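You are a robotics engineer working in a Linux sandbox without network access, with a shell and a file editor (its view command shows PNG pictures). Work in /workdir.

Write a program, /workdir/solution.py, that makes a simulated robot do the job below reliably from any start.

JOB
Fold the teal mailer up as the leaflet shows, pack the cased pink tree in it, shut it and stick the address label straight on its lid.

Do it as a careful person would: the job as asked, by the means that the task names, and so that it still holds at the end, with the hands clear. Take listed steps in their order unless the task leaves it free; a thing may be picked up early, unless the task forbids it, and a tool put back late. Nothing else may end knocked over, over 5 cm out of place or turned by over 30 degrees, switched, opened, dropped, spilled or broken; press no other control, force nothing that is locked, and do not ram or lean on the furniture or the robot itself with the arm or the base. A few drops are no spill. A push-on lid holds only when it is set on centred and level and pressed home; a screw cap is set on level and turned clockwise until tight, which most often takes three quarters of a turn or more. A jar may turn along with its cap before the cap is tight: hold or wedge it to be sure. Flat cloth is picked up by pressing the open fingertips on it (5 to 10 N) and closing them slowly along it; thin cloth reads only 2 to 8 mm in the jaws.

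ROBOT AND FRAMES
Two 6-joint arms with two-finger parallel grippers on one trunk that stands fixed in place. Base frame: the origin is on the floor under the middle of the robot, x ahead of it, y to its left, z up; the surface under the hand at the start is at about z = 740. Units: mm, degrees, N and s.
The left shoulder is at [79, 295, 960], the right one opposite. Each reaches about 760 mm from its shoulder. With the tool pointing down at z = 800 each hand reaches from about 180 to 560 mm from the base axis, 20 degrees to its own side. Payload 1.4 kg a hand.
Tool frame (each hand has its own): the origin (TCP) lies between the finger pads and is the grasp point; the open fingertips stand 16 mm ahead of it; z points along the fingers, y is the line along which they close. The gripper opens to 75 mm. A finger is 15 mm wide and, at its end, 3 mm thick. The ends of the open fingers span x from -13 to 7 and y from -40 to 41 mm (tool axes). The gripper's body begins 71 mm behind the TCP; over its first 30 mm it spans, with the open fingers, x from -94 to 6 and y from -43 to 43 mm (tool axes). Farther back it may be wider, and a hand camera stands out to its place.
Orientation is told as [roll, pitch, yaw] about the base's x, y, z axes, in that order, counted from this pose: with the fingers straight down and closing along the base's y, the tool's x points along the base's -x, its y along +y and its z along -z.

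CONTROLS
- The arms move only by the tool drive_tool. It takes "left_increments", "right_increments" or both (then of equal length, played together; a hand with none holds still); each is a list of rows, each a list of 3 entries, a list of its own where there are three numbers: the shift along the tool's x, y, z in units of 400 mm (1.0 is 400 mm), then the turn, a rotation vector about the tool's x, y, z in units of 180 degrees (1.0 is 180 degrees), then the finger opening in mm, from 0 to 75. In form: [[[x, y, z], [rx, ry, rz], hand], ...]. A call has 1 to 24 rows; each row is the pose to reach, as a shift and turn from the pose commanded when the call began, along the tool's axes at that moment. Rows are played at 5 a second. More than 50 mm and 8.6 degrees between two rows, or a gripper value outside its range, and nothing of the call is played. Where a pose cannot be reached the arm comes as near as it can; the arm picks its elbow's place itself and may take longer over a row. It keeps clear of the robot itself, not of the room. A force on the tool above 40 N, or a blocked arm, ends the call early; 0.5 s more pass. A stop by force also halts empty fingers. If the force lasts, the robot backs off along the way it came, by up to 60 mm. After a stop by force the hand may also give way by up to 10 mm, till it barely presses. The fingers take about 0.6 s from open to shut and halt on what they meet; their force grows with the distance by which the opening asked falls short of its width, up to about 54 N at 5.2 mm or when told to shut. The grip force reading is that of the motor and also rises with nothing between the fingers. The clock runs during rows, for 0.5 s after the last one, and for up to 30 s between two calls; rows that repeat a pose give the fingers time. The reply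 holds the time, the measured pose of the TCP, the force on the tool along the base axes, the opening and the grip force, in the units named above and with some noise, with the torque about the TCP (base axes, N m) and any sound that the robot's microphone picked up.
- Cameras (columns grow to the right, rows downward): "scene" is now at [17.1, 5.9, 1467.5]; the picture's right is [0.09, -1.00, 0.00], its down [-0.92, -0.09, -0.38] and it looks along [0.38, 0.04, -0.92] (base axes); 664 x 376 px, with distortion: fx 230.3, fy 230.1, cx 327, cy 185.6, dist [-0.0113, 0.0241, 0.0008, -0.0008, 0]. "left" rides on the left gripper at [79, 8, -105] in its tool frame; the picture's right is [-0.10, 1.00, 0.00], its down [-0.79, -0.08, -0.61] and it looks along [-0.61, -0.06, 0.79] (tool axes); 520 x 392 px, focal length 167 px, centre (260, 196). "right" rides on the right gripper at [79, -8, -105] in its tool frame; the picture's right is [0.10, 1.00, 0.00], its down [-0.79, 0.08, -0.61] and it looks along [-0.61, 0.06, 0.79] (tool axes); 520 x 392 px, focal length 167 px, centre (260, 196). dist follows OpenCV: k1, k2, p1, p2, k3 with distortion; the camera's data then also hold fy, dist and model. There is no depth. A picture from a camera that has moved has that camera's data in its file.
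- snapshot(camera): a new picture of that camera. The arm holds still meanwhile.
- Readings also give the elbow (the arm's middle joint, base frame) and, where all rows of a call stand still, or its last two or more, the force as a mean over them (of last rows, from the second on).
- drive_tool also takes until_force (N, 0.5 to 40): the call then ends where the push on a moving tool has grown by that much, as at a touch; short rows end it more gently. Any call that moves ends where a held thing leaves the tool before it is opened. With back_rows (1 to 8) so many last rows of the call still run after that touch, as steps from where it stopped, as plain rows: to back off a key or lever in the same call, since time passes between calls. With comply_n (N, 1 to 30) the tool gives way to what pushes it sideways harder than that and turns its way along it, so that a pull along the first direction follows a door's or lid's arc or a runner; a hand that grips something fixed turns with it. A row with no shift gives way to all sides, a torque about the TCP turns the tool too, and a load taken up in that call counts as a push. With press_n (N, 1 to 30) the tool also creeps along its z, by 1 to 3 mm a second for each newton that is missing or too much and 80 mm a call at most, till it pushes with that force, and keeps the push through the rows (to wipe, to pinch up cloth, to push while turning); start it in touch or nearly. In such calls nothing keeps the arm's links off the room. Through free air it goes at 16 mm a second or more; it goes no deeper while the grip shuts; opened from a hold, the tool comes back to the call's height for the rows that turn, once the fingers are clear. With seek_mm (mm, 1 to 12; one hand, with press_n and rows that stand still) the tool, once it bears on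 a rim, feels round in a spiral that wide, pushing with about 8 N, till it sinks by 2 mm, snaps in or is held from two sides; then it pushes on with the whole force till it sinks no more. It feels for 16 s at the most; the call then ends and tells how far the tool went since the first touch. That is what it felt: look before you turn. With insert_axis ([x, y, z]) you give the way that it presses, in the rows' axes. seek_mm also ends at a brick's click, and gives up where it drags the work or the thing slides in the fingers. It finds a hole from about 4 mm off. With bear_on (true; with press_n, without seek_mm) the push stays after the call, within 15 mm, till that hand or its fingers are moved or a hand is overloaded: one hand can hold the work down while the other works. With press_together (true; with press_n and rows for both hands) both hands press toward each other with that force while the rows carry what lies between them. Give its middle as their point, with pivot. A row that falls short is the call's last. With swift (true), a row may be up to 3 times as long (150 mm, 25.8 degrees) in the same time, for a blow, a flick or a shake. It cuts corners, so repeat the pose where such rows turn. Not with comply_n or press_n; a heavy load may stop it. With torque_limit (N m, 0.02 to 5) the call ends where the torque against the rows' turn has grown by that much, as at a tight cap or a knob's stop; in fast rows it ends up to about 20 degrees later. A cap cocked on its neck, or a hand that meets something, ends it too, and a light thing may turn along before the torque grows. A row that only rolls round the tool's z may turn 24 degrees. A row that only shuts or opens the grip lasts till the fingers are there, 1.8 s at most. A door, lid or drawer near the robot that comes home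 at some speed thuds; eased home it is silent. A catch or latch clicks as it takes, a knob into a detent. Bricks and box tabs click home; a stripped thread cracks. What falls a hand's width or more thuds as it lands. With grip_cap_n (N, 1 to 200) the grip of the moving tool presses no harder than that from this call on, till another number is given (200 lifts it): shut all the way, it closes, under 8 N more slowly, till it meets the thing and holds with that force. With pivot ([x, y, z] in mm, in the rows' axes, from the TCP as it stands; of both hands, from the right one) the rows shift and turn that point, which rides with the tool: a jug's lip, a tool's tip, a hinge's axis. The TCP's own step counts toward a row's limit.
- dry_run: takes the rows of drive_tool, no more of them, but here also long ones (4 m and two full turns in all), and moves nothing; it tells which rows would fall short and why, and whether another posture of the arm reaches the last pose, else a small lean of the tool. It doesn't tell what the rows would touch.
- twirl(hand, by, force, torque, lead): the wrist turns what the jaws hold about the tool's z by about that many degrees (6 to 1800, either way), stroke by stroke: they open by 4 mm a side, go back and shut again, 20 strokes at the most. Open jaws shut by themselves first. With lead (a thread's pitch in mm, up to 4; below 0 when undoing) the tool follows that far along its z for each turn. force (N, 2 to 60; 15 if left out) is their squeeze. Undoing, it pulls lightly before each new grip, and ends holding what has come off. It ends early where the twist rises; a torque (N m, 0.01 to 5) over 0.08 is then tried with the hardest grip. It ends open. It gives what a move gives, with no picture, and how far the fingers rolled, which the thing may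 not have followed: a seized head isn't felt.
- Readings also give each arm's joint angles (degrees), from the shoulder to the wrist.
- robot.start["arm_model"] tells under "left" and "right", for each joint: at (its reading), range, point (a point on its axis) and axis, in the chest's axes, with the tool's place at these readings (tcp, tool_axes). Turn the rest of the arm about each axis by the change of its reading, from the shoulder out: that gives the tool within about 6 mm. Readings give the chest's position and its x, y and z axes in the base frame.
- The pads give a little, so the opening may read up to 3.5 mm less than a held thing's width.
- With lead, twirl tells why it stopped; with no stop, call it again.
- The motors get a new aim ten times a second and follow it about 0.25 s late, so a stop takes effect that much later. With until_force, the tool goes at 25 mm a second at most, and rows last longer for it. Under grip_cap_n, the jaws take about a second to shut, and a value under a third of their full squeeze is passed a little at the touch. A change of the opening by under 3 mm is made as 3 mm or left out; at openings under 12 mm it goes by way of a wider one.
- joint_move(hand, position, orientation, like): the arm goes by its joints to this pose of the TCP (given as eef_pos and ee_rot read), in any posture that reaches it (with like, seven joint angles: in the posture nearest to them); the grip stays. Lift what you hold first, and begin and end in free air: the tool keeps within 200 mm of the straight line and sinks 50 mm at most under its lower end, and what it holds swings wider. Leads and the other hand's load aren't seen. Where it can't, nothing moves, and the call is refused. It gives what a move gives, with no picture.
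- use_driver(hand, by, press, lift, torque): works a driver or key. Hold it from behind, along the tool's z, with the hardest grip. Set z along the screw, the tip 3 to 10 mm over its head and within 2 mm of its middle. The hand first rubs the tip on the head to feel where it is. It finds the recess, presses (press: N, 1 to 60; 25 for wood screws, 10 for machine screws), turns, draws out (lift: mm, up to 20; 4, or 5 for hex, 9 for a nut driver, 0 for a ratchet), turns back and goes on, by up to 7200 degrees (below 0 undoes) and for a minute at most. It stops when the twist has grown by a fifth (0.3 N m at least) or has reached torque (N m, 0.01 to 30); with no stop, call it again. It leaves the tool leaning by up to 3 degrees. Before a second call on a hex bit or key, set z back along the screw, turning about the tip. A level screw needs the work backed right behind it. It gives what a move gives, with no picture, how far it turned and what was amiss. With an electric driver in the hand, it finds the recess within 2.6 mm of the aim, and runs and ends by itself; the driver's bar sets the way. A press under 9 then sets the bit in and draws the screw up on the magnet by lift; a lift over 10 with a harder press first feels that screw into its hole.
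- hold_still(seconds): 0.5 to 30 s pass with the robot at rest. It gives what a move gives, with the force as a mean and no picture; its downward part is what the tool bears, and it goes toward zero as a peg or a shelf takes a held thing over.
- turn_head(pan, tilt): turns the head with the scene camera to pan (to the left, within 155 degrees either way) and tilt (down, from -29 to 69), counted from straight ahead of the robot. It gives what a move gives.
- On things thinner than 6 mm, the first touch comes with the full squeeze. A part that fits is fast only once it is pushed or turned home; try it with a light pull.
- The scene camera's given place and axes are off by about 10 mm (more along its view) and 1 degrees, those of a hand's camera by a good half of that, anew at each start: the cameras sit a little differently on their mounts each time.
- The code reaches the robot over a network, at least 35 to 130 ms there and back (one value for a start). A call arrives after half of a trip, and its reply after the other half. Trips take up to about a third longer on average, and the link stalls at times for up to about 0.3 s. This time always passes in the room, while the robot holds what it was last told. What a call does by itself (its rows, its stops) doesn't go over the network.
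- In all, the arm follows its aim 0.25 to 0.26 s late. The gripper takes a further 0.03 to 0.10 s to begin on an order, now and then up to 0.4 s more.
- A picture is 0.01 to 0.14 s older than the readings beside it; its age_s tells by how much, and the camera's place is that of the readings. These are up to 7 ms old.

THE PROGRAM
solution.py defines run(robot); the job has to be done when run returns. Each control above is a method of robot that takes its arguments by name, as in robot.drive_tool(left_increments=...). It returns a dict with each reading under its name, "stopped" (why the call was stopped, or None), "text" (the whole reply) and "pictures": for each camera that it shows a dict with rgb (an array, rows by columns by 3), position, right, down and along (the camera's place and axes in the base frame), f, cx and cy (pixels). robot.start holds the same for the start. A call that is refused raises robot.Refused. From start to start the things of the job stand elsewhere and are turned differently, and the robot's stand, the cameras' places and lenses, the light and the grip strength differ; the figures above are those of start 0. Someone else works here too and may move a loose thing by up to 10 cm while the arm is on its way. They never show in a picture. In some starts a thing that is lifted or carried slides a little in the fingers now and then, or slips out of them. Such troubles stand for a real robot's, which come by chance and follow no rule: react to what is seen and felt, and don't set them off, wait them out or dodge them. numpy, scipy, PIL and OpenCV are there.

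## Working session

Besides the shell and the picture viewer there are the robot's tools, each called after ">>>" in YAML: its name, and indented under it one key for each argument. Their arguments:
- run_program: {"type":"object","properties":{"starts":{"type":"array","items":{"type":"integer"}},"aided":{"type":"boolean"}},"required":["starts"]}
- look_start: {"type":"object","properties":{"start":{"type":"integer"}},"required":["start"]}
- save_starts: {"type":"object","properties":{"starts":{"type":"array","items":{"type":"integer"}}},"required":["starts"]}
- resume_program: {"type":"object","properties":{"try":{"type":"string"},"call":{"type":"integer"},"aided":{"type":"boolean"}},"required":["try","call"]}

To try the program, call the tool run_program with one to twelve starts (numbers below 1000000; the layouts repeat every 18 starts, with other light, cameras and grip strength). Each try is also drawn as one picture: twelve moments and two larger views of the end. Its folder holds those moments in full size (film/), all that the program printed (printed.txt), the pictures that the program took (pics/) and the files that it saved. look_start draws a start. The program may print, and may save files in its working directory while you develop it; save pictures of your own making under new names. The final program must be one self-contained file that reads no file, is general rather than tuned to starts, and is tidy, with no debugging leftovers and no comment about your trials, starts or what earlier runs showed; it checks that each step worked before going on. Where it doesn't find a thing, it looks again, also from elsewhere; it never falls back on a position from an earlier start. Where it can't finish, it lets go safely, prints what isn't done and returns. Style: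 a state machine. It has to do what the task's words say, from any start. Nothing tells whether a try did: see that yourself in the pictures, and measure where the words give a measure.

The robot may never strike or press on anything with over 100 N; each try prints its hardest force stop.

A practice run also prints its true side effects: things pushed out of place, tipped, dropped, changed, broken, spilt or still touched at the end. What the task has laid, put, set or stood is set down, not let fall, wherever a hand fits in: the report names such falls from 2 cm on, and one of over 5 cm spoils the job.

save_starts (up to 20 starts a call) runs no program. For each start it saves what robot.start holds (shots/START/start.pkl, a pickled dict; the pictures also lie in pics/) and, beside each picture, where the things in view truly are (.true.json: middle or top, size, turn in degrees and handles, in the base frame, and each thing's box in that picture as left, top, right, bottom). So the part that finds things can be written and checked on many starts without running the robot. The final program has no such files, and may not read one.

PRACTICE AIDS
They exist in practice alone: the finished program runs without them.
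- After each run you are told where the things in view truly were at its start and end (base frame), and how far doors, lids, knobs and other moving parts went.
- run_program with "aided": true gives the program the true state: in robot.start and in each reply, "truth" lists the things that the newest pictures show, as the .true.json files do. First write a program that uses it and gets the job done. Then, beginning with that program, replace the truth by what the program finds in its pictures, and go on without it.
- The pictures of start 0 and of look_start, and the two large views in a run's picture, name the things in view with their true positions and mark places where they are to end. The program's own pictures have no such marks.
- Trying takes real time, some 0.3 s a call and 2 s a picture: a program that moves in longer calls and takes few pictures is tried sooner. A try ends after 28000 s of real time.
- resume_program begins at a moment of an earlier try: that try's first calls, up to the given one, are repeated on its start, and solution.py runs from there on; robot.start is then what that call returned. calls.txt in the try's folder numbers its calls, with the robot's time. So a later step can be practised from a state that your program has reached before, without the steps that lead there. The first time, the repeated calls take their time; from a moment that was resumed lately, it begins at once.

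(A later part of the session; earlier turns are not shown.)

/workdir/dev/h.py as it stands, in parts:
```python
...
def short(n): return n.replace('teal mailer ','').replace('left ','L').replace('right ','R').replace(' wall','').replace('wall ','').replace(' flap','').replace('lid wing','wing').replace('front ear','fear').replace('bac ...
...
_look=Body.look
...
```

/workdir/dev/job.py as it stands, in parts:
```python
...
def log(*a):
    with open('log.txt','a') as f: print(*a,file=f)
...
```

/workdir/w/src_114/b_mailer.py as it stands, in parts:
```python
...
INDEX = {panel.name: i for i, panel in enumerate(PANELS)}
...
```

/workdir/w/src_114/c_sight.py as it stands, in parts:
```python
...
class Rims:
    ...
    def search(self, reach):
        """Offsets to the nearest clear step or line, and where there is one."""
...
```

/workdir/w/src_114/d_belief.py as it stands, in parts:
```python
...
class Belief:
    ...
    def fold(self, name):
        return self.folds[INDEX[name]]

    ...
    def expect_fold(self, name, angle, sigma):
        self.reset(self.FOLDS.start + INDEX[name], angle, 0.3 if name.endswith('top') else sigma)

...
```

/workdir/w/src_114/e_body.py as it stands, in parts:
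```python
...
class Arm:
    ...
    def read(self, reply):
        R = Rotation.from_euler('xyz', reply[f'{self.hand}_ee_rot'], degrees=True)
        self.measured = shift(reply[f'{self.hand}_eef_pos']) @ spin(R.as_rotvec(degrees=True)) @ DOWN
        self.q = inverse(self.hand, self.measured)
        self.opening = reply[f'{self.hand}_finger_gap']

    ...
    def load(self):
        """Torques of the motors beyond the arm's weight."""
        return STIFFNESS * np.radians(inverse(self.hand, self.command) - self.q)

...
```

>>> run_program:
  starts: [51,53,65,115]

```text
start 51: the program ran to its end; ended at 2269 s after 1266 calls; force stops 0; side effects: none; picture: runs/114_start51/film.png
truly, at the start (base frame, mm): teal mailer middle [241.0, 85.0, 741.0], turned -104.0 degrees; cased pink tree middle [451.0, 269.0, 760.0], turned -39.0 degrees; teal mailer inside top [245.0, 84.0, 743.0], turned -104.0 degrees; address label middle [389.0, -267.0, 815.0], turned -94.0 degrees; orange carnelian tree middle [221.0, 485.0, 772.0], turned -90.0 degrees; yellow citrine tree middle [256.0, 425.0, 772.0], turned -90.0 degrees; stepped side middle [333.0, 551.0, 850.0], turned -90.0 degrees; purple amethyst tree middle [301.0, 485.0, 772.0], turned -90.0 degrees; stepped side middle [333.0, 599.0, 850.0], turned -90.0 degrees; blue sodalite tree middle [336.0, 425.0, 772.0], turned -90.0 degrees; label feeder middle [428.0, -269.0, 777.0], turned -94.0 degrees; green aventurine tree middle [386.0, 485.0, 772.0], turned -90.0 degrees; slotted block middle [334.0, 575.0, 750.0], turned -90.0 degrees; red garnet tree middle [421.0, 425.0, 772.0], turned -90.0 degrees; new roller middle [381.0, -750.0, 766.0], turned -90.0 degrees; roller cradle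 middle [381.0, -745.0, 752.0], turned -90.0 degrees
truly, at the end (base frame, mm): teal mailer middle [344.0, -9.0, 741.0], turned -148.0 degrees; cased pink tree middle [341.0, -9.0, 763.0], turned -148.0 degrees; teal mailer inside top [346.0, -13.0, 743.0], turned -148.0 degrees; address label middle [389.0, -267.0, 815.0], turned -94.0 degrees; blue sodalite tree middle [336.0, 425.0, 772.0], turned -90.0 degrees; stepped side middle [333.0, 551.0, 850.0], turned -90.0 degrees; yellow citrine tree middle [256.0, 425.0, 772.0], turned -90.0 degrees; purple amethyst tree middle [301.0, 485.0, 772.0], turned -90.0 degrees; green aventurine tree middle [386.0, 485.0, 772.0], turned -90.0 degrees; red garnet tree middle [421.0, 425.0, 772.0], turned -90.0 degrees; orange carnelian tree middle [221.0, 485.0, 772.0], turned -90.0 degrees; stepped side middle [333.0, 599.0, 850.0], turned -90.0 degrees; label feeder middle [428.0, -269.0, 777.0], turned -94.0 degrees; slotted block middle [334.0, 575.0, 750.0], turned -90.0 degrees; teal mailer right lid wing middle [300.0, -123.0, 857.0], turned to -0.1 degrees (shut 90.0, open 0.0); teal mailer tuck flap middle [379.0, -63.0, 934.0], turned to 41.9 degrees (shut 90.0, open 0.0)
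truly, parts that move: teal mailer left back ear turns from 90 (shut) to 0 (open) degrees: 0 at the start, 0 to 134 on the way, 89.5 at the end; teal mailer left lid wing turns from 90 (shut) to 0 (open) degrees: 0 at the start, -2.6 to 160.4 on the way, 91.5 at the end; teal mailer left inner wall turns from 90 (shut) to 0 (open) degrees: 0 at the start, 0 to 115.8 on the way, 98.5 at the end; teal mailer left wall top turns from 90 (shut) to 0 (open) degrees: 0 at the start, -0.1 to 100.4 on the way, 80.7 at the end; teal mailer left outer wall turns from 90 (shut) to 0 (open) degrees: -0 at the start, -0.1 to 90.4 on the way, 89.6 at the end; teal mailer back wall turns from 90 (shut) to 0 (open) degrees: -0 at the start, -0 to 91.5 on the way, 84.2 at the end; teal mailer left front ear turns from 90 (shut) to 0 (open) degrees: -0 at the start, -2.8 to 139.1 on the way, 89.5 at the end; teal mailer front wall turns from 90 (shut) to 0 (open) degrees: 0 at the start, 0 to 136.7 on the way, 89.6 at the end
crease the back wall: a move ended early: stopped in row 5 (right hand): the arm was blocked; the commanded pose is now the measured one
bend the right wing: the fingers have missed the card
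bend the right wing: the fingers have missed the card
bend the right wing: the fingers have missed the card
bend the right wing: the fingers have missed the card
bend the right wing: the fingers have missed the card
bend the right wing: the fingers have missed the card
bend the right wing: the fingers have missed the card
bend the right wing: the fingers have missed the card
bend the right wing: the fingers have missed the card
Not done: bend the right wing; line the mailer up; shut the lid; lay the label on the lid; press the label down

start 53: the program ran to its end; ended at 1989 s after 1154 calls; force stops 0; side effects: none; picture: runs/114_start53/film.png
truly, at the start (base frame, mm): teal mailer middle [374.0, 12.0, 741.0], turned 119.0 degrees; cased pink tree middle [347.0, 313.0, 760.0], turned 89.0 degrees; teal mailer inside top [371.0, 10.0, 743.0], turned 119.0 degrees; address label middle [480.0, -263.0, 815.0], turned -91.0 degrees; teal mailer right wall top middle [302.0, 143.0, 741.0], turned to 0.0 degrees (shut 90.0, open 0.0); teal mailer right outer wall middle [317.0, 114.0, 741.0], turned to -0.0 degrees (shut 90.0, open 0.0); teal mailer right inner wall middle [286.0, 171.0, 741.0], turned to 0.0 degrees (shut 90.0, open 0.0); teal mailer right front ear middle [396.0, 151.0, 741.0], turned to -0.0 degrees (shut 90.0, open 0.0); teal mailer right back ear middle [245.0, 67.0, 741.0], turned to 0.0 degrees (shut 90.0, open 0.0); teal mailer front wall middle [451.0, 54.0, 741.0], turned to 0.0 degrees (shut 90.0, open 0.0); teal mailer back wall middle [297.0, -31.0, 741.0], turned to -0.0 degrees (shut 90.0, open 0.0); teal mailer right lid wing middle [173.0, 12.0, 741.0], turned to 0.0 degrees (shut 90.0, open 0.0);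 teal mailer lid middle [222.0, -73.0, 741.0], turned to -0.0 degrees (shut 90.0, open 0.0); teal mailer left outer wall middle [431.0, -91.0, 741.0], turned to -0.0 degrees (shut 90.0, open 0.0); teal mailer left front ear middle [504.0, -43.0, 741.0], turned to -0.0 degrees (shut 90.0, open 0.0); teal mailer left back ear middle [352.0, -127.0, 741.0], turned to 0.0 degrees (shut 90.0, open 0.0)
truly, at the end (base frame, mm): address label middle [351.0, -70.0, 799.0], turned -61.0 degrees; yellow citrine tree middle [306.0, 475.0, 772.0], turned -90.0 degrees; blue sodalite tree middle [386.0, 475.0, 772.0], turned -90.0 degrees; orange carnelian tree middle [271.0, 535.0, 772.0], turned -90.0 degrees; purple amethyst tree middle [351.0, 535.0, 772.0], turned -90.0 degrees; stepped side middle [383.0, 601.0, 850.0], turned -90.0 degrees; green aventurine tree middle [436.0, 535.0, 772.0], turned -90.0 degrees; red garnet tree middle [471.0, 475.0, 772.0], turned -90.0 degrees; stepped side middle [383.0, 649.0, 850.0], turned -90.0 degrees; slotted block middle [384.0, 625.0, 750.0], turned -90.0 degrees; label feeder middle [520.0, -264.0, 777.0], turned -91.0 degrees; teal mailer right wall top middle [385.0, -131.0, 800.0], turned to 80.4 degrees (shut 90.0, open 0.0); teal mailer right outer wall middle [387.0, -133.0, 771.0], turned to 89.6 degrees (shut 90.0, open 0.0); teal mailer right inner wall middle [384.0, -127.0, 772.0], turned to 98.8 degrees (shut 90.0, open 0.0); new roller middle [431.0, -700.0, 766.0], turned -90.0 degrees; roller cradle middle [431.0, -695.0, 752.0], turned -90.0 degrees
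truly, parts that move: teal mailer right wall top turns from 90 (shut) to 0 (open) degrees: 0 at the start, 0 to 95.3 on the way, 80.4 at the end; teal mailer right outer wall turns from 90 (shut) to 0 (open) degrees: -0 at the start, -0.1 to 90.6 on the way, 89.6 at the end; teal mailer right inner wall turns from 90 (shut) to 0 (open) degrees: 0 at the start, 0 to 116.4 on the way, 98.8 at the end; teal mailer right front ear turns from 90 (shut) to 0 (open) degrees: -0 at the start, -3.8 to 136.1 on the way, 89.5 at the end; teal mailer right back ear turns from 90 (shut) to 0 (open) degrees: 0 at the start, 0 to 134.1 on the way, 89.5 at the end; teal mailer front wall turns from 90 (shut) to 0 (open) degrees: 0 at the start, 0 to 137.4 on the way, 89.6 at the end; teal mailer back wall turns from 90 (shut) to 0 (open) degrees: -0 at the start, -0 to 91.3 on the way, 86.5 at the end; teal mailer right lid wing turns from 90 (shut) to 0 (open) degrees: 0 at the start, 0 to 154.7 on the way, 89 at the end
fold in the left front ear: no free way for the left hand
fold in the left front ear: no free way for the left hand
The mailer is folded, packed, shut and labelled.

start 65: the program ran to its end; ended at 1909 s after 1099 calls; force stops 0; side effects: none; picture: runs/114_start65/film.png
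truly, at the start (base frame, mm): teal mailer middle [420.0, -34.0, 741.0], turned -88.0 degrees; cased pink tree middle [680.0, 275.0, 760.0], turned 71.0 degrees; teal mailer inside top [424.0, -34.0, 743.0], turned -88.0 degrees; address label middle [625.0, -283.0, 815.0], turned -104.0 degrees; orange carnelian tree middle [421.0, 485.0, 772.0], turned -90.0 degrees; yellow citrine tree middle [456.0, 425.0, 772.0], turned -90.0 degrees; purple amethyst tree middle [501.0, 485.0, 772.0], turned -90.0 degrees; blue sodalite tree middle [536.0, 425.0, 772.0], turned -90.0 degrees; stepped side middle [533.0, 551.0, 850.0], turned -90.0 degrees; stepped side middle [533.0, 599.0, 850.0], turned -90.0 degrees; slotted block middle [534.0, 575.0, 750.0], turned -90.0 degrees; green aventurine tree middle [586.0, 485.0, 772.0], turned -90.0 degrees; new roller middle [581.0, -750.0, 766.0], turned -90.0 degrees; roller cradle middle [581.0, -745.0, 752.0], turned -90.0 degrees; teal mailer right inner wall middle [426.0, -216.0, 741.0], turned to 0.0 degrees (shut 90.0, open 0.0); red garnet tree middle [621.0, 425.0, 772.0], turned -90.0 degrees
truly, at the end (base frame, mm): address label middle [369.0, -37.0, 799.0], turned -81.0 degrees; orange carnelian tree middle [421.0, 485.0, 772.0], turned -90.0 degrees; yellow citrine tree middle [456.0, 425.0, 772.0], turned -90.0 degrees; purple amethyst tree middle [501.0, 485.0, 772.0], turned -90.0 degrees; blue sodalite tree middle [536.0, 425.0, 772.0], turned -90.0 degrees; stepped side middle [533.0, 551.0, 850.0], turned -90.0 degrees; green aventurine tree middle [586.0, 485.0, 772.0], turned -90.0 degrees; stepped side middle [533.0, 599.0, 850.0], turned -90.0 degrees; slotted block middle [534.0, 575.0, 750.0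], turned -90.0 degrees; red garnet tree middle [621.0, 425.0, 772.0], turned -90.0 degrees; teal mailer right wall top middle [377.0, -105.0, 800.0], turned to 82.1 degrees (shut 90.0, open 0.0); teal mailer right outer wall middle [377.0, -109.0, 771.0], turned to 89.6 degrees (shut 90.0, open 0.0); teal mailer right inner wall middle [376.0, -102.0, 772.0], turned to 97.1 degrees (shut 90.0, open 0.0); teal mailer left wall top middle [351.0, 63.0, 800.0], turned to 80.1 degrees (shut 90.0, open 0.0); teal mailer left outer wall middle [351.0, 66.0, 771.0], turned to 89.6 degrees (shut 90.0, open 0.0); teal mailer left inner wall middle [352.0, 59.0, 772.0], turned to 99.1 degrees (shut 90.0, open 0.0)
truly, parts that move: teal mailer right inner wall turns from 90 (shut) to 0 (open) degrees: 0 at the start, 0 to 112 on the way, 97.1 at the end; teal mailer left inner wall turns from 90 (shut) to 0 (open) degrees: 0 at the start, 0 to 121.4 on the way, 99.1 at the end; teal mailer left wall top turns from 90 (shut) to 0 (open) degrees: 0 at the start, -0.2 to 84 on the way, 80.1 at the end; teal mailer left outer wall turns from 90 (shut) to 0 (open) degrees: -0 at the start, -1.3 to 90.5 on the way, 89.6 at the end; teal mailer left front ear turns from 90 (shut) to 0 (open) degrees: -0 at the start, -1.4 to 134.5 on the way, 89.5 at the end; teal mailer left back ear turns from 90 (shut) to 0 (open) degrees: 0 at the start, -0.1 to 135.9 on the way, 89.5 at the end; teal mailer left lid wing turns from 90 (shut) to 0 (open) degrees: 0 at the start, -2.3 to 153.2 on the way, 89 at the end; teal mailer right wall top turns from 90 (shut) to 0 (open) degrees: 0 at the start, 0 to 101.7 on the way, 82.1 at the end
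close the left side: the side is jammed
close the left side: a move ended early: stopped in row 3 (left hand): the held thing left the tool; the commanded pose is now the measured one
The mailer is folded, packed, shut and labelled.

start 115: the program ran to its end; ended at 1915 s after 1154 calls; force stops 0; side effects: none; picture: runs/114_start115/film.png
truly, at the start (base frame, mm): teal mailer middle [450.0, 137.0, 741.0], turned 168.0 degrees; cased pink tree middle [419.0, 338.0, 760.0], turned 178.0 degrees; teal mailer inside top [450.0, 133.0, 743.0], turned 168.0 degrees; address label middle [310.0, -298.0, 815.0], turned -86.0 degrees; teal mailer right lid wing middle [318.0, -14.0, 741.0], turned to 0.0 degrees (shut 90.0, open 0.0); teal mailer right back ear middle [324.0, 75.0, 741.0], turned to 0.0 degrees (shut 90.0, open 0.0); teal mailer right front ear middle [360.0, 245.0, 741.0], turned to -0.0 degrees (shut 90.0, open 0.0); teal mailer lid middle [414.0, -34.0, 741.0], turned to -0.0 degrees (shut 90.0, open 0.0); teal mailer tuck flap middle [397.0, -115.0, 741.0], turned to -0.0 degrees (shut 90.0, open 0.0); teal mailer right wall top middle [304.0, 168.0, 741.0], turned to 0.0 degrees (shut 90.0, open 0.0); teal mailer right outer wall middle [335.0, 161.0, 741.0], turned to -0.0 degrees (shut 90.0, open 0.0); teal mailer right inner wall middle [273.0, 175.0, 741.0], turned to 0.0 degrees (shut 90.0, open 0.0); teal mailer back wall middle [432.0, 51.0, 741.0], turned to -0.0 degrees (shut 90.0, open 0.0); yellow citrine tree middle [306.0, 425.0, 772.0], turned -90.0 degrees; teal mailer front wall middle [468.0, 223.0, 741.0], turned to 0.0 degrees (shut 90.0, open 0.0); blue sodalite tree middle [386.0, 425.0, 772.0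], turned -90.0 degrees
truly, at the end (base frame, mm): address label middle [364.0, -56.0, 799.0], turned -72.0 degrees; yellow citrine tree middle [306.0, 425.0, 772.0], turned -90.0 degrees; blue sodalite tree middle [386.0, 425.0, 772.0], turned -90.0 degrees; purple amethyst tree middle [351.0, 485.0, 772.0], turned -90.0 degrees; orange carnelian tree middle [271.0, 485.0, 772.0], turned -90.0 degrees; stepped side middle [383.0, 551.0, 850.0], turned -90.0 degrees; green aventurine tree middle [436.0, 485.0, 772.0], turned -90.0 degrees; label feeder middle [350.0, -295.0, 777.0], turned -86.0 degrees; red garnet tree middle [471.0, 425.0, 772.0], turned -90.0 degrees; stepped side middle [383.0, 599.0, 850.0], turned -90.0 degrees; slotted block middle [383.0, 575.0, 750.0], turned -90.0 degrees; teal mailer right wall top middle [382.0, -120.0, 799.0], turned to 93.9 degrees (shut 90.0, open 0.0); teal mailer right outer wall middle [383.0, -123.0, 771.0], turned to 89.5 degrees (shut 90.0, open 0.0); teal mailer right inner wall middle [381.0, -116.0, 771.0], turned to 85.4 degrees (shut 90.0, open 0.0); walnut stand base middle [383.0, 750.0, 749.0], turned -90.0 degrees; new roller middle [431.0, -750.0, 766.0], turned -90.0 degrees
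truly, parts that move: teal mailer right lid wing turns from 90 (shut) to 0 (open) degrees: 0 at the start, -1.1 to 151.7 on the way, 88.9 at the end; teal mailer right back ear turns from 90 (shut) to 0 (open) degrees: 0 at the start, 0 to 135.5 on the way, 89.5 at the end; teal mailer right front ear turns from 90 (shut) to 0 (open) degrees: -0 at the start, -1.3 to 138.5 on the way, 89.5 at the end; teal mailer lid turns from 90 (shut) to 0 (open) degrees: -0 at the start, -1.4 to 95.5 on the way, 95.3 at the end; teal mailer tuck flap turns from 90 (shut) to 0 (open) degrees: -0 at the start, -0 to 130.8 on the way, 83.7 at the end; teal mailer right wall top turns from 90 (shut) to 0 (open) degrees: 0 at the start, -0.9 to 97.1 on the way, 93.9 at the end; teal mailer right outer wall turns from 90 (shut) to 0 (open) degrees: -0 at the start, -1 to 90.5 on the way, 89.5 at the end; teal mailer right inner wall turns from 90 (shut) to 0 (open) degrees: 0 at the start, 0 to 112.7 on the way, 85.4 at the end
crease the back wall: a move ended early: out of reach
fold in the right front ear: no free way for the right hand
close the left side: the side is jammed
close the left side: the side is jammed
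The mailer is folded, packed, shut and labelled.
```

```bash
cd /workdir/dev; for r in 45 47 48 49; do grep -h "left side\|right side" ../runs/113_start$r/printed.txt | grep -v "crease the top" | cut -c1-110 | sed "s/^/$r /"; done; ls ../runs/114_start51; ls ../runs/114_start51/pics | wc -l; tail -5 ../runs/114_start51/calls.txt | cut -c1-300
```

```text
45 789-859 [14] close the left side: True | front ?/89 back ?/86 lid ?/7 tuck ?/-2 Lfear 90/89 Lbear ?/89 Louter 
45 919-968 [17] close the right side: True | Rfear ?/90 Rbear ?/89 Router ?/90 Rtop ?/80 Rinner ?/100 | box 352 2
47 513-582 [14] close the left side: True | back ?/85 Lfear ?/96 Lbear ?/81 Louter ?/88 Ltop ?/80 Linner ?/99 Rfe
47 582-598 [15] press the left side home: True | front ?/89 Lfear ?/90 Lbear ?/90 | box 408 -72 -32 est 408 -63 -
47 658-709 [17] close the right side: True | front 89/89 Rfear 90/89 Rbear 90/90 Router 90/89 Rtop 80/80 Rinner 9
48 603-673 [14] close the left side: True | back ?/93 Lfear 90/88 Lbear ?/89 Louter ?/89 Ltop 79/80 Linner ?/100 
48 673-688 [15] press the left side home: True | front ?/89 back ?/86 Rbear ?/76 Rinner ?/28 | box 431 96 14 est 
48 751-806 [17] close the right side: True | Rfear ?/89 Rbear ?/89 Router ?/90 Rtop ?/80 Rinner ?/100 | box 429 2
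49 568-626 [14] close the left side: True | front ?/89 back ?/87 lid ?/6 Lfear ?/90 Lbear ?/90 Louter ?/89 Ltop ?
49 686-739 [17] close the right side: True | Rfear ?/90 Rbear ?/90 Router ?/90 Rtop ?/80 Rinner ?/100 | box 377 1
calls.txt
film
film.png
pics
printed.txt
solution.py
552
1262 2264.7 s drive_tool
1263 2269.1 s drive_tool
1264 2269.2 s snapshot
1265 2269.3 s snapshot
1266 2269.4 s snapshot
```

View /workdir/runs/114_start115/film.png

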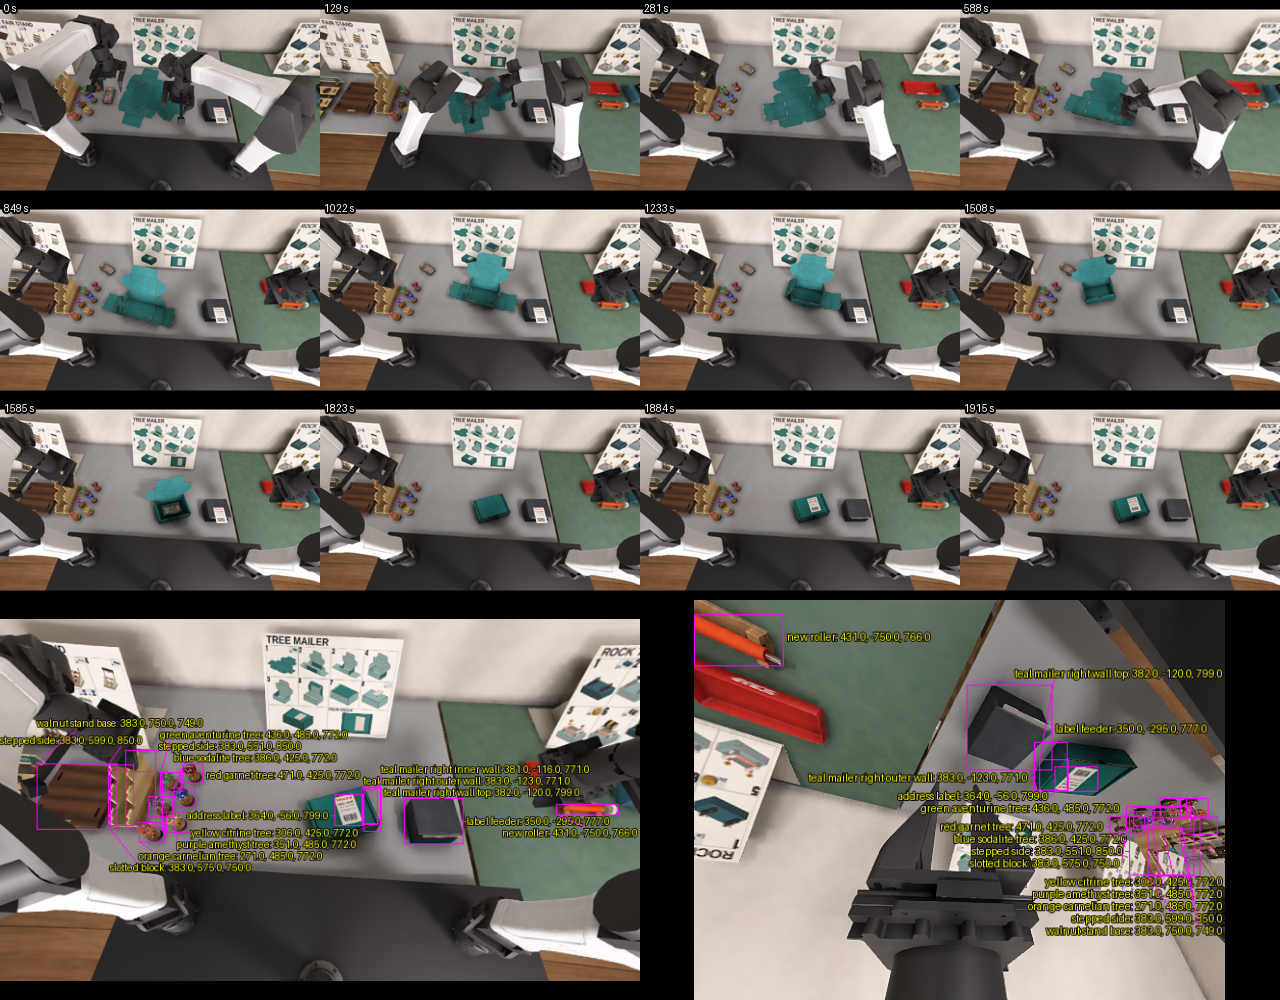

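```bash
cd /workdir; ls runs/114_start51/pics | grep png | tail -125 | sed 's/.png//' | tr '\n' ' '; cat dev/mont.py; awk '$4=="snapshot"{print $1}' runs/114_start51/calls.txt | tail -125 | tr '\n' ' '
```

```text
294_right 296_left 301_right 306_scene 311_scene 312_left 313_right 315_right 321_left 345_left 350_scene 351_left 352_right 355_left 369_left 371_scene 372_left 373_right 376_left 382_right 399_right 403_scene 404_left 405_right 407_left 413_right 430_right 434_scene 435_left 436_right 439_left 454_scene 455_left 456_right 459_left 465_right 481_right 486_scene 487_left 488_right 491_left 497_right 525_scene 526_left 527_right 530_right 537_left 560_left 564_scene 565_left 566_right 569_right 584_scene 585_left 586_right 589_right 595_left 610_left 614_scene 615_left 616_right 618_right 624_left 638_left 643_scene 644_left 645_right 648_left 654_right 669_right 673_scene 674_left 675_right 677_left 683_right 698_right 702_scene 703_left 704_right 707_left 721_scene 722_left 723_right 726_right 736_left 740_left 753_left 760_scene 761_left 762_right 764_right 773_left 782_left 828_left 834_scene 835_left 836_right 839_left 850_scene 851_left 852_right 855_left 871_scene 872_left 873_right 875_left 886_right 892_right 904_right 910_scene 911_left 912_right 914_left 924_right 957_right 964_scene 965_left 966_right 967_scene 968_scene 970_left 986_scene 987_left 988_right 992_left import sys,cv2,numpy as np,glob,os
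# usage: mont.py out cols scale files...
def mont(out,cols,sc,files):
    ims=[]
    for f in files:
        im=cv2.imread(f) if isinstance(f,str) else f
        im=cv2.resize(im,None,fx=sc,fy=sc,interpolation=cv2.INTER_CUBIC if sc>1 else cv2.INTER_AREA)
        if isinstance(f,str): cv2.putText(im,os.path.basename(f)[:-4],(3,14),0,0.5,(0,255,255),1)
        ims.append(im)
    H=max(i.shape[0] for i in ims);W=max(i.shape[1] for i in ims)
    rows=(len(ims)+cols-1)//cols
    o=np.zeros((rows*H,cols*W,3),np.uint8)
    for k,i in enumerate(ims): o[k//cols*H:k//cols*H+i.shape[0],k%cols*W:k%cols*W+i.shape[1]]=i
    cv2.imwrite(out,o)
if __name__=='__main__': mont(sys.argv[1],int(sys.argv[2]),float(sys.argv[3]),sys.argv[4:])
639 654 658 659 660 663 677 678 679 682 692 696 709 715 716 717 719 728 737 782 788 789 790 793 804 805 806 809 825 826 827 829 840 846 858 864 865 866 868 878 911 917 918 919 920 921 923 939 940 941 945 961 962 963 964 967 977 996 1002 1003 1004 1007 1016 1033 1039 1040 1041 1044 1055 1056 1057 1060 1061 1072 1073 1074 1077 1078 1093 1094 1095 1098 1109 1110 1111 1114 1124 1125 1126 1128 1129 1144 1145 1146 1150 1151 1163 1164 1165 1168 1169 1180 1181 1182 1184 1185 1200 1201 1202 1205 1215 1216 1217 1220 1230 1231 1232 1234 1249 1250 1251 1254 1264 1265 1266 
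```

```bash
cd /workdir; for r in 47 48; do echo == $r; awk '/crease the top of the left side/{f=1;next} /^## .*close the left side/{exit} f' runs/113_start$r/log.txt | grep -v "travel\|settle" | sed 's/ rot \[[^]]*\]//' | cut -c1-125 | awk '!/ r \[.*(strive|reach)<close_side/' | head -64; done
```

```text
== 47
515 LOOK right 0.85 276 0.2s front 81/82 back 52/53 Lfear 76/76 Lbear 75/75 Louter ?/26 Ltop ?/67 Linner ?/5 Rfear 76/77 Rbea
518 r [48.6 -95.2 60.2] err [-2.0 -1.6 -1.8] F [3 2 -0] gap 26>26.5 0N take_card<hold
519 r [49.5 -94.5 60.3] err [-1.2 -0.8 -1.7] F [2 2 0] gap 12>12.2 0N take_card<hold
520 r [49.6 -93.9 60.5] err [-1.1 -0.3 -1.6] F [2 2 0] gap 0>2.0 47N take_card<hold
523 LOOK left 0.79 316 0.2s front ?/82 back 52/53 Lfear 76/77 Lbear 75/75 Louter 27/26 Ltop 57/67 Linner 14/5 Rfear 76/77 Rbe
525 l [-5.8 142.4 38.1] err [-0.8 0.3 -0.4] F [2 0 -1] gap 75>75.1 0N close_side<fold
526 l [-6.4 144.7 31.5] err [-1.4 -0.8 -1.1] F [4 2 -1] gap 75>75.1 0N close_side<fold
527 l [-5.7 133.1 20.9] err [-0.7 0.3 1.0] F [2 0 -2] gap 75>75.1 0N close_side<fold
528 l [-5.4 123.4 26.3] err [-0.4 -0.5 -1.6] F [-4 -2 2] gap 75>75.1 0N strive<close_side
529 l [-5.8 113.8 41.7] err [-0.7 -1.0 0.4] F [-1 -2 2] gap 75>75.1 0N strive<close_side
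530 r [17.4 -93.2 46.4] err [1.8 0.4 1.9] F [-2 2 -3] gap 0>2.0 47N tighten<close_side
531 r [14.2 -95.5 42.3] err [-1.4 -1.8 -2.2] F [-0 0 -11] gap 0>2.0 47N bear<tighten
532 LOOK left 0.77 301 0.7s front ?/81 back ?/91 Lfear 76/84 Lbear 84/77 Louter 40/41 Ltop 57/67 Linner 14/4 Rfear 74/72 Rbea
533 l [-4.7 104.9 50.7] err [0.3 1.0 0.2] F [-1 -2 1] gap 75>75.1 0N strive<close_side
534 l [-5.7 94.6 54.7] err [0.1 2.8 -1.1] F [-0 -3 2] gap 75>75.1 0N strive<close_side
535 l [-5.6 78.7 57.7] err [0.1 -0.4 -0.0] F [0 -2 1] gap 75>75.1 0N strive<close_side
536 l [-5.4 79.3 57.0] err [0.5 0.5 -0.6] F [0 -1 1] gap 75>75.1 0N reach<close_side
537 l [-4.4 88.9 50.1] err [1.4 -0.3 1.8] F [3 0 -1] gap 48>54.7 1N reach<close_side
538 l [-4.6 90.2 47.9] err [1.5 0.2 0.9] F [-1 -2 1] gap 46>45.9 0N reach<close_side
539 l [-2.8 88.2 52.8] err [3.5 -1.8 7.5] F [7 -2 -4] gap 46>45.9 0N reach<close_side
540 l [-2.5 88.0 51.8] err [3.8 -1.9 6.5] F [4 -2 -4] gap 46>45.9 0N reach<close_side
541 l [-2.2 87.8 50.4] err [4.2 -2.1 5.1] F [2 -1 -4] gap 46>45.6 0N reach<close_side
542 l [-2.0 87.3 47.9] err [3.3 -2.2 2.6] F [-0 -1 -4] gap 46>46.2 2N reach<close_side
543 l [-2.1 88.3 33.9] err [3.4 -5.1 1.6] F [0 0 -5] gap 46>45.9 1N reach<close_side
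544 l [1.5 93.0 35.8] err [0.0 0.0 0.0] F [0 0 0] gap 39>38.1 3N reach<close_side
545 l [-3.1 91.6 32.9] err [2.4 -1.7 0.6] F [0 -1 -4] gap 39>37.7 3N reach<close_side
546 l [-3.8 92.4 24.5] err [1.3 -7.3 1.2] F [2 0 -7] gap 39>37.7 2N reach<close_side
547 l [-3.8 95.0 23.5] err [1.3 -4.7 0.2] F [-0 -0 -7] gap 29>30.6 9N reach<close_side
548 l [-3.9 98.0 24.6] err [1.3 -10.2 1.3] F [3 -1 -8] gap 29>30.3 8N reach<close_side
549 l [-4.2 100.4 24.5] err [0.9 -7.7 1.2] F [2 -1 -8] gap 20>23.8 16N reach<close_side
550 l [-4.0 104.6 24.5] err [1.1 -6.6 0.7] F [0 1 -3] gap 22>22.8 11N reach<close_side
551 l [-4.2 107.2 24.7] err [0.8 -4.1 0.9] F [2 -0 -3] gap 0>13.3 7N close_side<fold
552 l [-4.0 109.8 19.3] err [0.9 0.5 -3.3] F [-3 3 3] gap 0>10.5 22N reach<close_side
553 l [-4.6 109.5 19.1] err [0.3 0.2 -3.5] F [-2 2 3] gap 0>11.2 16N close_side<fold
554 l [-9.1 105.5 18.2] err [-3.6 -5.4 -15.1] F [-3 1 -8] gap 0>8.8 12N reach<close_side
555 l [-11.6 105.7 20.2] err [-5.7 -8.0 -18.0] F [3 -4 -15] gap 0>12.2 16N reach<close_side
556 l [-23.0 107.3 9.2] err [-11.4 1.6 -10.9] F [3 -1 1] gap 22>22.4 1N close_side<fold
557 l [-21.3 110.8 9.2] err [-15.4 -1.9 -14.6] F [-0 1 0] gap 22>21.8 1N reach<close_side
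558 l [-20.5 109.3 9.2] err [-14.5 -3.4 -14.6] F [0 -1 0] gap 0>10.9 17N close_side<fold
559 l [-21.0 114.4 4.6] err [-15.0 4.0 -17.9] F [-2 4 5] gap 0>9.9 29N reach<close_side
560 l [-21.0 114.6 4.7] err [-15.0 4.2 -17.9] F [-2 4 5] gap 0>9.9 28N close_side<fold
561 l [-24.5 109.2 5.2] err [-17.2 -4.4 -28.1] F [-4 0 -6] gap 0>8.8 25N reach<close_side
562 l [-27.2 109.6 8.0] err [-19.5 -6.5 -30.2] F [2 -5 -14] gap 0>13.3 13N reach<close_side
563 l [-27.9 112.0 7.7] err [-0.7 2.4 -0.2] F [3 0 -0] gap 22>21.4 0N close_side<fold
564 l [-25.2 113.5 8.2] err [-17.5 -1.5 -15.6] F [0 1 0] gap 22>21.8 0N reach<close_side
565 l [-22.2 112.1 11.6] err [-14.5 -3.0 -12.1] F [1 -1 -1] gap 0>9.9 19N close_side<fold
566 l [-23.2 117.0 3.9] err [-15.6 4.8 -18.6] F [-2 4 6] gap 0>9.9 24N reach<close_side
567 l [-23.4 116.9 3.9] err [-15.8 4.6 -18.6] F [-2 4 6] gap 0>9.9 17N close_side<fold
568 l [-25.7 112.0 4.2] err [-16.9 -3.6 -29.1] F [-5 -0 -5] gap 0>9.2 15N reach<close_side
569 l [-28.0 111.9 6.5] err [-19.0 -6.0 -31.7] F [1 -6 -13] gap 0>12.2 17N reach<close_side
570 l [-27.3 118.2 7.5] err [0.7 6.3 1.0] F [1 -1 -1] gap 22>22.4 0N close_side<fold
571 l [-27.7 119.6 7.5] err [-0.3 1.4 0.0] F [-0 -0 -1] gap 22>22.4 0N close_side<fold
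572 l [-27.5 118.8 7.6] err [-0.1 0.6 0.1] F [-1 1 -1] gap 24>22.4 0N close_side<fold
573 r [9.4 -86.2 40.3] err [-5.2 4.4 -3.8] F [-1 -0 -7] gap 0>2.4 26N close_side<fold
573 l [-12.9 106.1 134.0] err [-3.9 -1.5 -6.3] F [-2 -0 2] gap 66>66.0 0N close_side<fold
574 LOOK left 0.79 237 2.2s front ?/82 back 90/93 lid 0/-3 Lfear ?/89 Lbear ?/89 Louter ?/90 Ltop 76/80 Linner 103/102 Rfear 
576 r [11.7 -90.2 40.6] err [-0.7 1.7 0.1] F [0 -2 -0] gap 0>2.4 25N release<leave
577 r [9.4 -89.1 38.6] err [-3.1 2.8 -1.8] F [-1 0 0] gap 26>26.5 0N release<leave
578 r [-26.6 -101.6 63.3] err [-3.3 -2.3 -3.5] F [-4 4 -1] gap 26>26.5 0N release<leave
582 LOOK scene left right 0.89 1238 12.5s front ?/84 back ?/85 Lfear ?/96 Lbear ?/81 Louter ?/88 Ltop ?/80 Linner ?/99 Rfear 
== 48
605 LOOK right 0.74 250 0.7s front 81/83 back 61/63 lid 0/-4 Lfear 81/74 Lbear 76/79 Louter ?/21 Ltop ?/67 Linner ?/10 Lwing 
609 r [41.9 -99.4 62.4] err [-0.9 -3.7 2.6] F [17 9 0] gap 26>26.5 0N take_card<hold
610 r [41.9 -99.3 62.5] err [-0.8 -3.5 2.7] F [17 9 0] gap 12>11.6 0N take_card<hold
611 r [44.0 -98.4 63.0] err [1.3 -2.6 3.2] F [14 8 0] gap 0>1.9 60N take_card<hold
614 LOOK left 0.78 417 1.5s front ?/80 back 61/59 Lfear 81/79 Lbear 76/79 Louter 23/22 Ltop 60/67 Linner 17/10 Rfear 75/94 Rb
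617 l [-21.2 144.0 30.8] err [-1.2 0.2 -3.5] F [-6 -2 3] gap 75>74.8 0N close_side<fold
620 l [-21.5 149.0 24.1] err [-1.5 1.6 -4.4] F [-4 -2 4] gap 75>74.8 0N close_side<fold
621 l [-21.0 136.1 12.3] err [-0.9 1.5 -3.5] F [-4 -3 4] gap 75>74.8 0N close_side<fold
622 l [-19.2 127.0 21.9] err [0.9 1.3 -1.9] F [-5 -3 5] gap 75>74.8 0N strive<close_side
623 l [-19.6 115.8 38.3] err [0.4 -1.2 -0.5] F [-3 -2 6] gap 75>74.8 0N strive<close_side
624 r [20.0 -99.2 54.2] err [2.0 -3.5 8.2] F [5 6 -3] gap 0>1.9 60N tighten<close_side
625 r [15.5 -100.5 48.4] err [-2.4 -4.7 2.5] F [7 7 -12] gap 0>2.2 60N bear<tighten
626 LOOK left 0.63 294 2.9s front ?/85 back ?/86 tuck ?/8 Lfear 81/122 Lbear 76/78 Louter 25/27 Ltop 60/67 Linner 17/7 Lwing 
627 l [-23.3 125.5 33.3] err [-3.2 20.0 -16.3] F [-2 -7 7] gap 75>75.1 2N strive<close_side
628 l [-23.7 103.0 49.6] err [-3.5 -3.1 0.0] F [-1 -3 4] gap 75>74.8 1N strive<close_side
629 l [-27.0 88.9 53.9] err [-6.8 -5.4 -1.7] F [-3 -4 5] gap 75>74.8 1N strive<close_side
630 l [-28.0 79.2 53.6] err [-7.7 -1.5 -4.1] F [1 -5 2] gap 75>74.8 2N strive<close_side
631 l [-26.3 80.3 53.7] err [-5.7 -0.2 -3.9] F [-1 -3 2] gap 75>74.8 0N reach<close_side
632 l [-22.2 87.8 47.5] err [0.5 -2.4 -0.8] F [-4 -1 4] gap 48>54.0 0N reach<close_side
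633 l [-23.1 89.5 44.9] err [-0.6 -0.9 -2.0] F [0 -3 1] gap 46>45.1 1N reach<close_side
634 l [-22.0 90.4 44.7] err [0.6 0.1 -0.6] F [3 -6 -1] gap 46>45.1 1N reach<close_side
635 l [-19.4 91.0 36.4] err [2.9 -2.5 4.1] F [3 -3 -5] gap 46>45.1 1N reach<close_side
636 l [-20.4 93.5 32.7] err [1.9 -0.0 0.4] F [1 -3 -4] gap 39>37.5 2N reach<close_side
637 l [-19.9 94.7 23.1] err [2.4 -3.9 -0.2] F [0 -1 -4] gap 39>37.5 1N reach<close_side
638 l [-21.1 98.3 20.3] err [1.2 -0.4 -3.0] F [0 -2 -2] gap 29>28.1 2N reach<close_side
639 l [-21.4 102.5 20.4] err [0.9 -4.6 -2.9] F [5 -7 -2] gap 29>28.1 2N reach<close_side
640 l [-21.4 106.4 21.1] err [0.9 -0.7 -2.2] F [2 -4 -1] gap 20>20.0 9N reach<close_side
641 l [-20.7 107.4 19.4] err [1.4 -2.6 -4.3] F [-1 -0 2] gap 22>21.3 6N reach<close_side
642 l [-21.2 109.3 20.4] err [0.9 -0.7 -3.4] F [1 -3 0] gap 0>11.9 17N close_side<fold
643 l [-19.5 118.4 14.4] err [2.1 11.7 -8.2] F [-5 4 8] gap 0>10.5 24N reach<close_side
644 l [-19.6 118.4 14.4] err [2.0 11.7 -8.2] F [-5 4 8] gap 0>10.5 24N close_side<fold
645 l [-26.6 117.9 16.9] err [-2.9 4.7 -16.4] F [-2 -4 -6] gap 0>9.2 11N reach<close_side
646 l [-26.9 119.3 21.4] err [-2.7 2.6 -16.8] F [3 -11 -13] gap 0>14.3 15N reach<close_side
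647 l [-31.5 123.3 12.7] err [-4.6 4.0 -8.6] F [0 -2 3] gap 22>21.3 0N close_side<fold
648 l [-30.4 119.7 13.9] err [-6.3 4.3 -9.8] F [-2 1 4] gap 22>21.3 0N reach<close_side
649 l [-28.5 117.9 17.1] err [-4.4 2.5 -6.6] F [0 -2 1] gap 0>11.3 18N close_side<fold
650 l [-27.3 127.9 10.7] err [-4.0 16.8 -11.9] F [-3 3 9] gap 0>10.0 26N reach<close_side
651 l [-27.3 128.1 10.7] err [-4.0 17.0 -11.9] F [-3 3 9] gap 0>10.0 26N close_side<fold
652 l [-38.5 123.7 9.6] err [-11.9 4.4 -23.7] F [-1 -3 -0] gap 0>9.2 20N reach<close_side
653 l [-36.1 118.9 13.7] err [-9.3 -3.3 -24.5] F [-1 -6 -10] gap 0>14.0 15N reach<close_side
654 l [-39.0 120.6 8.4] err [-2.9 1.7 -5.3] F [2 -3 2] gap 22>21.1 0N close_side<fold
655 l [-34.2 120.2 13.3] err [-8.9 4.2 -10.5] F [-1 0 3] gap 22>21.1 0N reach<close_side
656 l [-29.4 117.5 17.5] err [-4.1 1.5 -6.3] F [0 -4 0] gap 0>10.0 20N close_side<fold
657 l [-27.6 126.2 10.7] err [-3.4 15.0 -11.8] F [-6 5 9] gap 0>10.5 23N reach<close_side
658 l [-27.7 126.3 10.7] err [-3.5 15.1 -11.8] F [-6 5 9] gap 0>10.5 23N close_side<fold
659 l [-37.6 123.2 9.7] err [-11.2 5.2 -23.6] F [-3 -2 -1] gap 0>9.2 17N reach<close_side
660 l [-37.4 119.3 13.5] err [-10.5 -1.9 -24.7] F [1 -10 -11] gap 0>13.2 21N reach<close_side
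661 l [-39.2 121.2 8.2] err [-1.7 1.9 -5.3] F [1 -2 2] gap 22>21.6 0N close_side<fold
662 l [-39.0 121.0 7.9] err [0.2 -0.2 -0.4] F [1 -1 -1] gap 22>21.6 0N close_side<fold
663 l [-38.9 122.7 8.2] err [0.3 1.4 -0.0] F [2 -3 -1] gap 24>24.6 0N close_side<fold
664 r [9.7 -82.2 44.6] err [-6.9 0.4 -0.6] F [7 5 -11] gap 0>2.4 23N close_side<fold
664 l [-26.0 107.5 137.2] err [-0.4 0.6 -3.1] F [3 -5 4] gap 66>66.4 0N close_side<fold
665 LOOK left 0.72 261 2.3s front 84/84 back 91/92 tuck 0/8 Lfear ?/89 Lbear ?/90 Louter ?/90 Ltop 78/80 Linner ?/96 Lwing 5/
667 r [12.6 -95.4 45.4] err [-1.2 -0.6 1.0] F [0 1 -0] gap 0>2.4 23N release<leave
668 r [11.3 -97.7 44.8] err [-2.6 -3.0 0.4] F [5 4 -1] gap 26>26.5 0N release<leave
669 r [-17.8 -105.8 77.0] err [0.4 -3.8 1.9] F [1 3 -1] gap 26>26.5 0N release<leave
673 LOOK scene left right 0.78 948 14.1s front ?/83 back ?/93 Lfear 90/88 Lbear ?/89 Louter ?/89 Ltop 79/80 Linner ?/100 Lwin
```

```bash
cd /workdir; ls runs/114_start51/pics | grep -E "^1[0-9]{3}.*png" | sed 's/.png//' | head -32 | tr '\n' ' '; python3 - <<'E'
import cv2,glob,numpy as np,os
fs=sorted(glob.glob('runs/114_start51/pics/1???_*.png'))
sc=[f for f in fs if 'scene' in f][:7]
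ims=[]
for f in sc:
    a=cv2.imread(f)[70:250,250:450]; a=cv2.resize(a,None,fx=2,fy=2,interpolation=cv2.INTER_CUBIC); cv2.putText(a,os.path.basename(f),(3,14),0,.5,(0,255,255)); ims.append(a)
ims+= [0*ims[0]]*(8-len(ims))
cv2.imwrite('w/a.png',np.vstack([np.hstack(ims[:4]),np.hstack(ims[4:])]))
E
```

```text
1008_scene 1009_left 1010_right 1011_scene 1014_right 1024_left 1043_left 1049_scene 1050_left 1051_right 1054_right 1063_left 1080_left 1086_scene 1087_left 1088_right 1091_left 1102_scene 1103_left 1104_right 1107_left 1108_scene 1119_scene 1120_left 1121_right 1124_right 1125_scene 1140_scene 1141_left 1142_right 1145_left 1156_scene 
```

View /workdir/w/a.png

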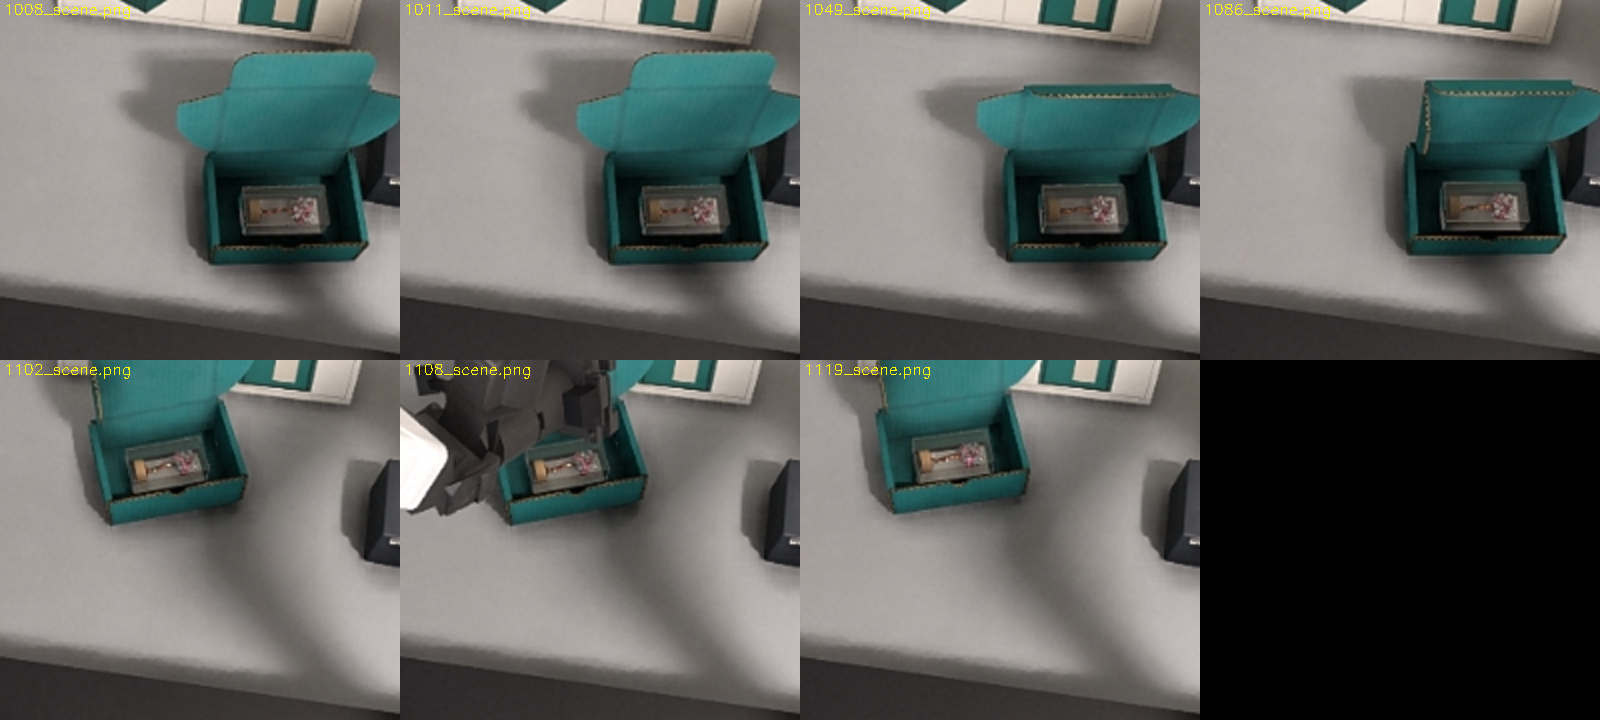

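```bash
cd /workdir/dev; export OMP_NUM_THREADS=1 OPENBLAS_NUM_THREADS=1; cat > t88.py <<'E'
from job import *
import re
names=['tuck','left wing','right wing']
for run in sys.argv[1:]:
    L=open(f'../runs/{run}/log.txt').read().split('\n'); out=[]
    for i,l in enumerate(L):
        m=re.match(r'## (\d+) bend the (tuck flap|left wing|right wing) True',l)
        if not m or len(out)>=3: continue
        j=i-1
        if 'LOOK' not in L[j]: continue
        n=int(L[j].split()[0])
        # the hand's look before it
        k=j-1
        while 'LOOK' not in L[k]: k-=1
        s,_,views,T,fr,g=pickle.load(open(f'../runs/{run}/fit{n:03d}.pkl','rb'))
        B=s.belief; use=[x for x in names if B.locked[INDEX[x]]]
        for x in use: B.locked[INDEX[x]]=False; B.expect_fold(x,B.fold(x),6)
        f=h._look(s,guesses=[{x:B.fold(x)*.6} for x in use[-1:]],views=views)
        tru={}
        for kk in range(k,min(len(L),i+60)):
            if 'LOOK' in L[kk]:
                for x in use:
                    mm=re.search(short(x)+r' (\d+)/',L[kk])
                    if mm and x not in tru: tru[x]=mm[1]
        hl=re.search(short(use[-1])+r' \S+/(\d+)',L[k])
        out.append(f"[{f.share:.2f} hand {hl and hl[1]} "+' '.join(f"{short(x)} {tru.get(x,'?')}/{B.fold(x):.0f}" for x in use)+f" lid {B.fold('lid'):.0f}]")
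    print(run,*out,flush=True)
E
(python3 t88.py 112_start22 112_start23 112_start26 112_start28 112_start54 112_start70 > /tmp/a1.txt 2>&1 &); python3 t88.py 112_start97 113_start45 113_start47 113_start48 113_start49 106_start* 2>&1 | grep -v "^ \|Trace\|Error"; sleep 20; cat /tmp/a1.txt; grep -h -o "tuck flap turns[^;]*" ../runs/*/printed.txt | head -3
```

```text
112_start97 [0.67 hand 63 tuck 65/66 lid 1] [0.69 hand 96 tuck 67/66 Lwing 95/95 lid 0] [0.69 hand 87 tuck 74/66 Lwing 94/96 Rwing 88/89 lid 0]
113_start45 [0.68 hand 67 tuck 67/68 lid -0] [0.68 hand 89 tuck 69/69 Lwing 89/90 lid -0] [0.66 hand 88 tuck 69/68 Lwing 89/90 Rwing 89/89 lid -1]
113_start47 [0.73 hand 66 tuck 67/64 lid 0] [0.68 hand 88 tuck 76/64 Lwing 89/93 lid 1] [0.68 hand 88 tuck 72/64 Lwing 89/96 Rwing 89/90 lid 1]
113_start48 [0.77 hand 67 tuck 67/66 lid -0] [0.73 hand 88 tuck 77/65 Lwing 89/97 lid 1] [0.70 hand 90 tuck 74/65 Lwing 89/98 Rwing 92/92 lid -0]
113_start49 [0.79 hand 62 tuck 63/63 lid -0] [0.72 hand 88 tuck 69/63 Lwing 89/89 lid -1] [0.73 hand 89 tuck 72/63 Lwing 89/92 Rwing 90/88 lid 0]
112_start22 [0.73 hand 61 tuck 64/64 lid 0] [0.76 hand 90 tuck 65/66 Lwing 90/90 lid 0] [0.73 hand 85 tuck 71/65 Lwing 90/91 Rwing 88/89 lid 0]
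112_start23 [0.66 hand 63 tuck 64/64 lid 1] [0.64 hand 88 tuck 65/65 Lwing 89/90 lid 1] [0.65 hand 88 tuck 72/65 Lwing 89/91 Rwing 89/89 lid 0]
112_start26 [0.76 hand 62 tuck 65/67 lid 1] [0.73 hand 86 tuck 68/68 Lwing 88/87 lid -0] [0.66 hand 87 tuck 72/68 Lwing 88/95 Rwing 88/86 lid -1]
112_start28 [0.76 hand 62 tuck 65/66 lid -1] [0.75 hand 89 tuck 73/66 Lwing 90/92 lid -0] [0.69 hand 87 tuck 68/64 Lwing 90/94 Rwing 89/84 lid -0]
112_start54 [0.72 hand 62 tuck 65/65 lid 1] [0.71 hand 87 tuck 67/65 Lwing 87/86 lid 2] [0.74 hand 86 tuck 72/65 Lwing 87/92 Rwing 87/85 lid 0]
112_start70 [0.69 hand 64 tuck 67/69 lid -1] [0.69 hand 99 tuck 69/68 Lwing 94/94 lid -0] [0.70 hand 87 tuck 72/68 Lwing 94/96 Rwing 88/86 lid -2]
```

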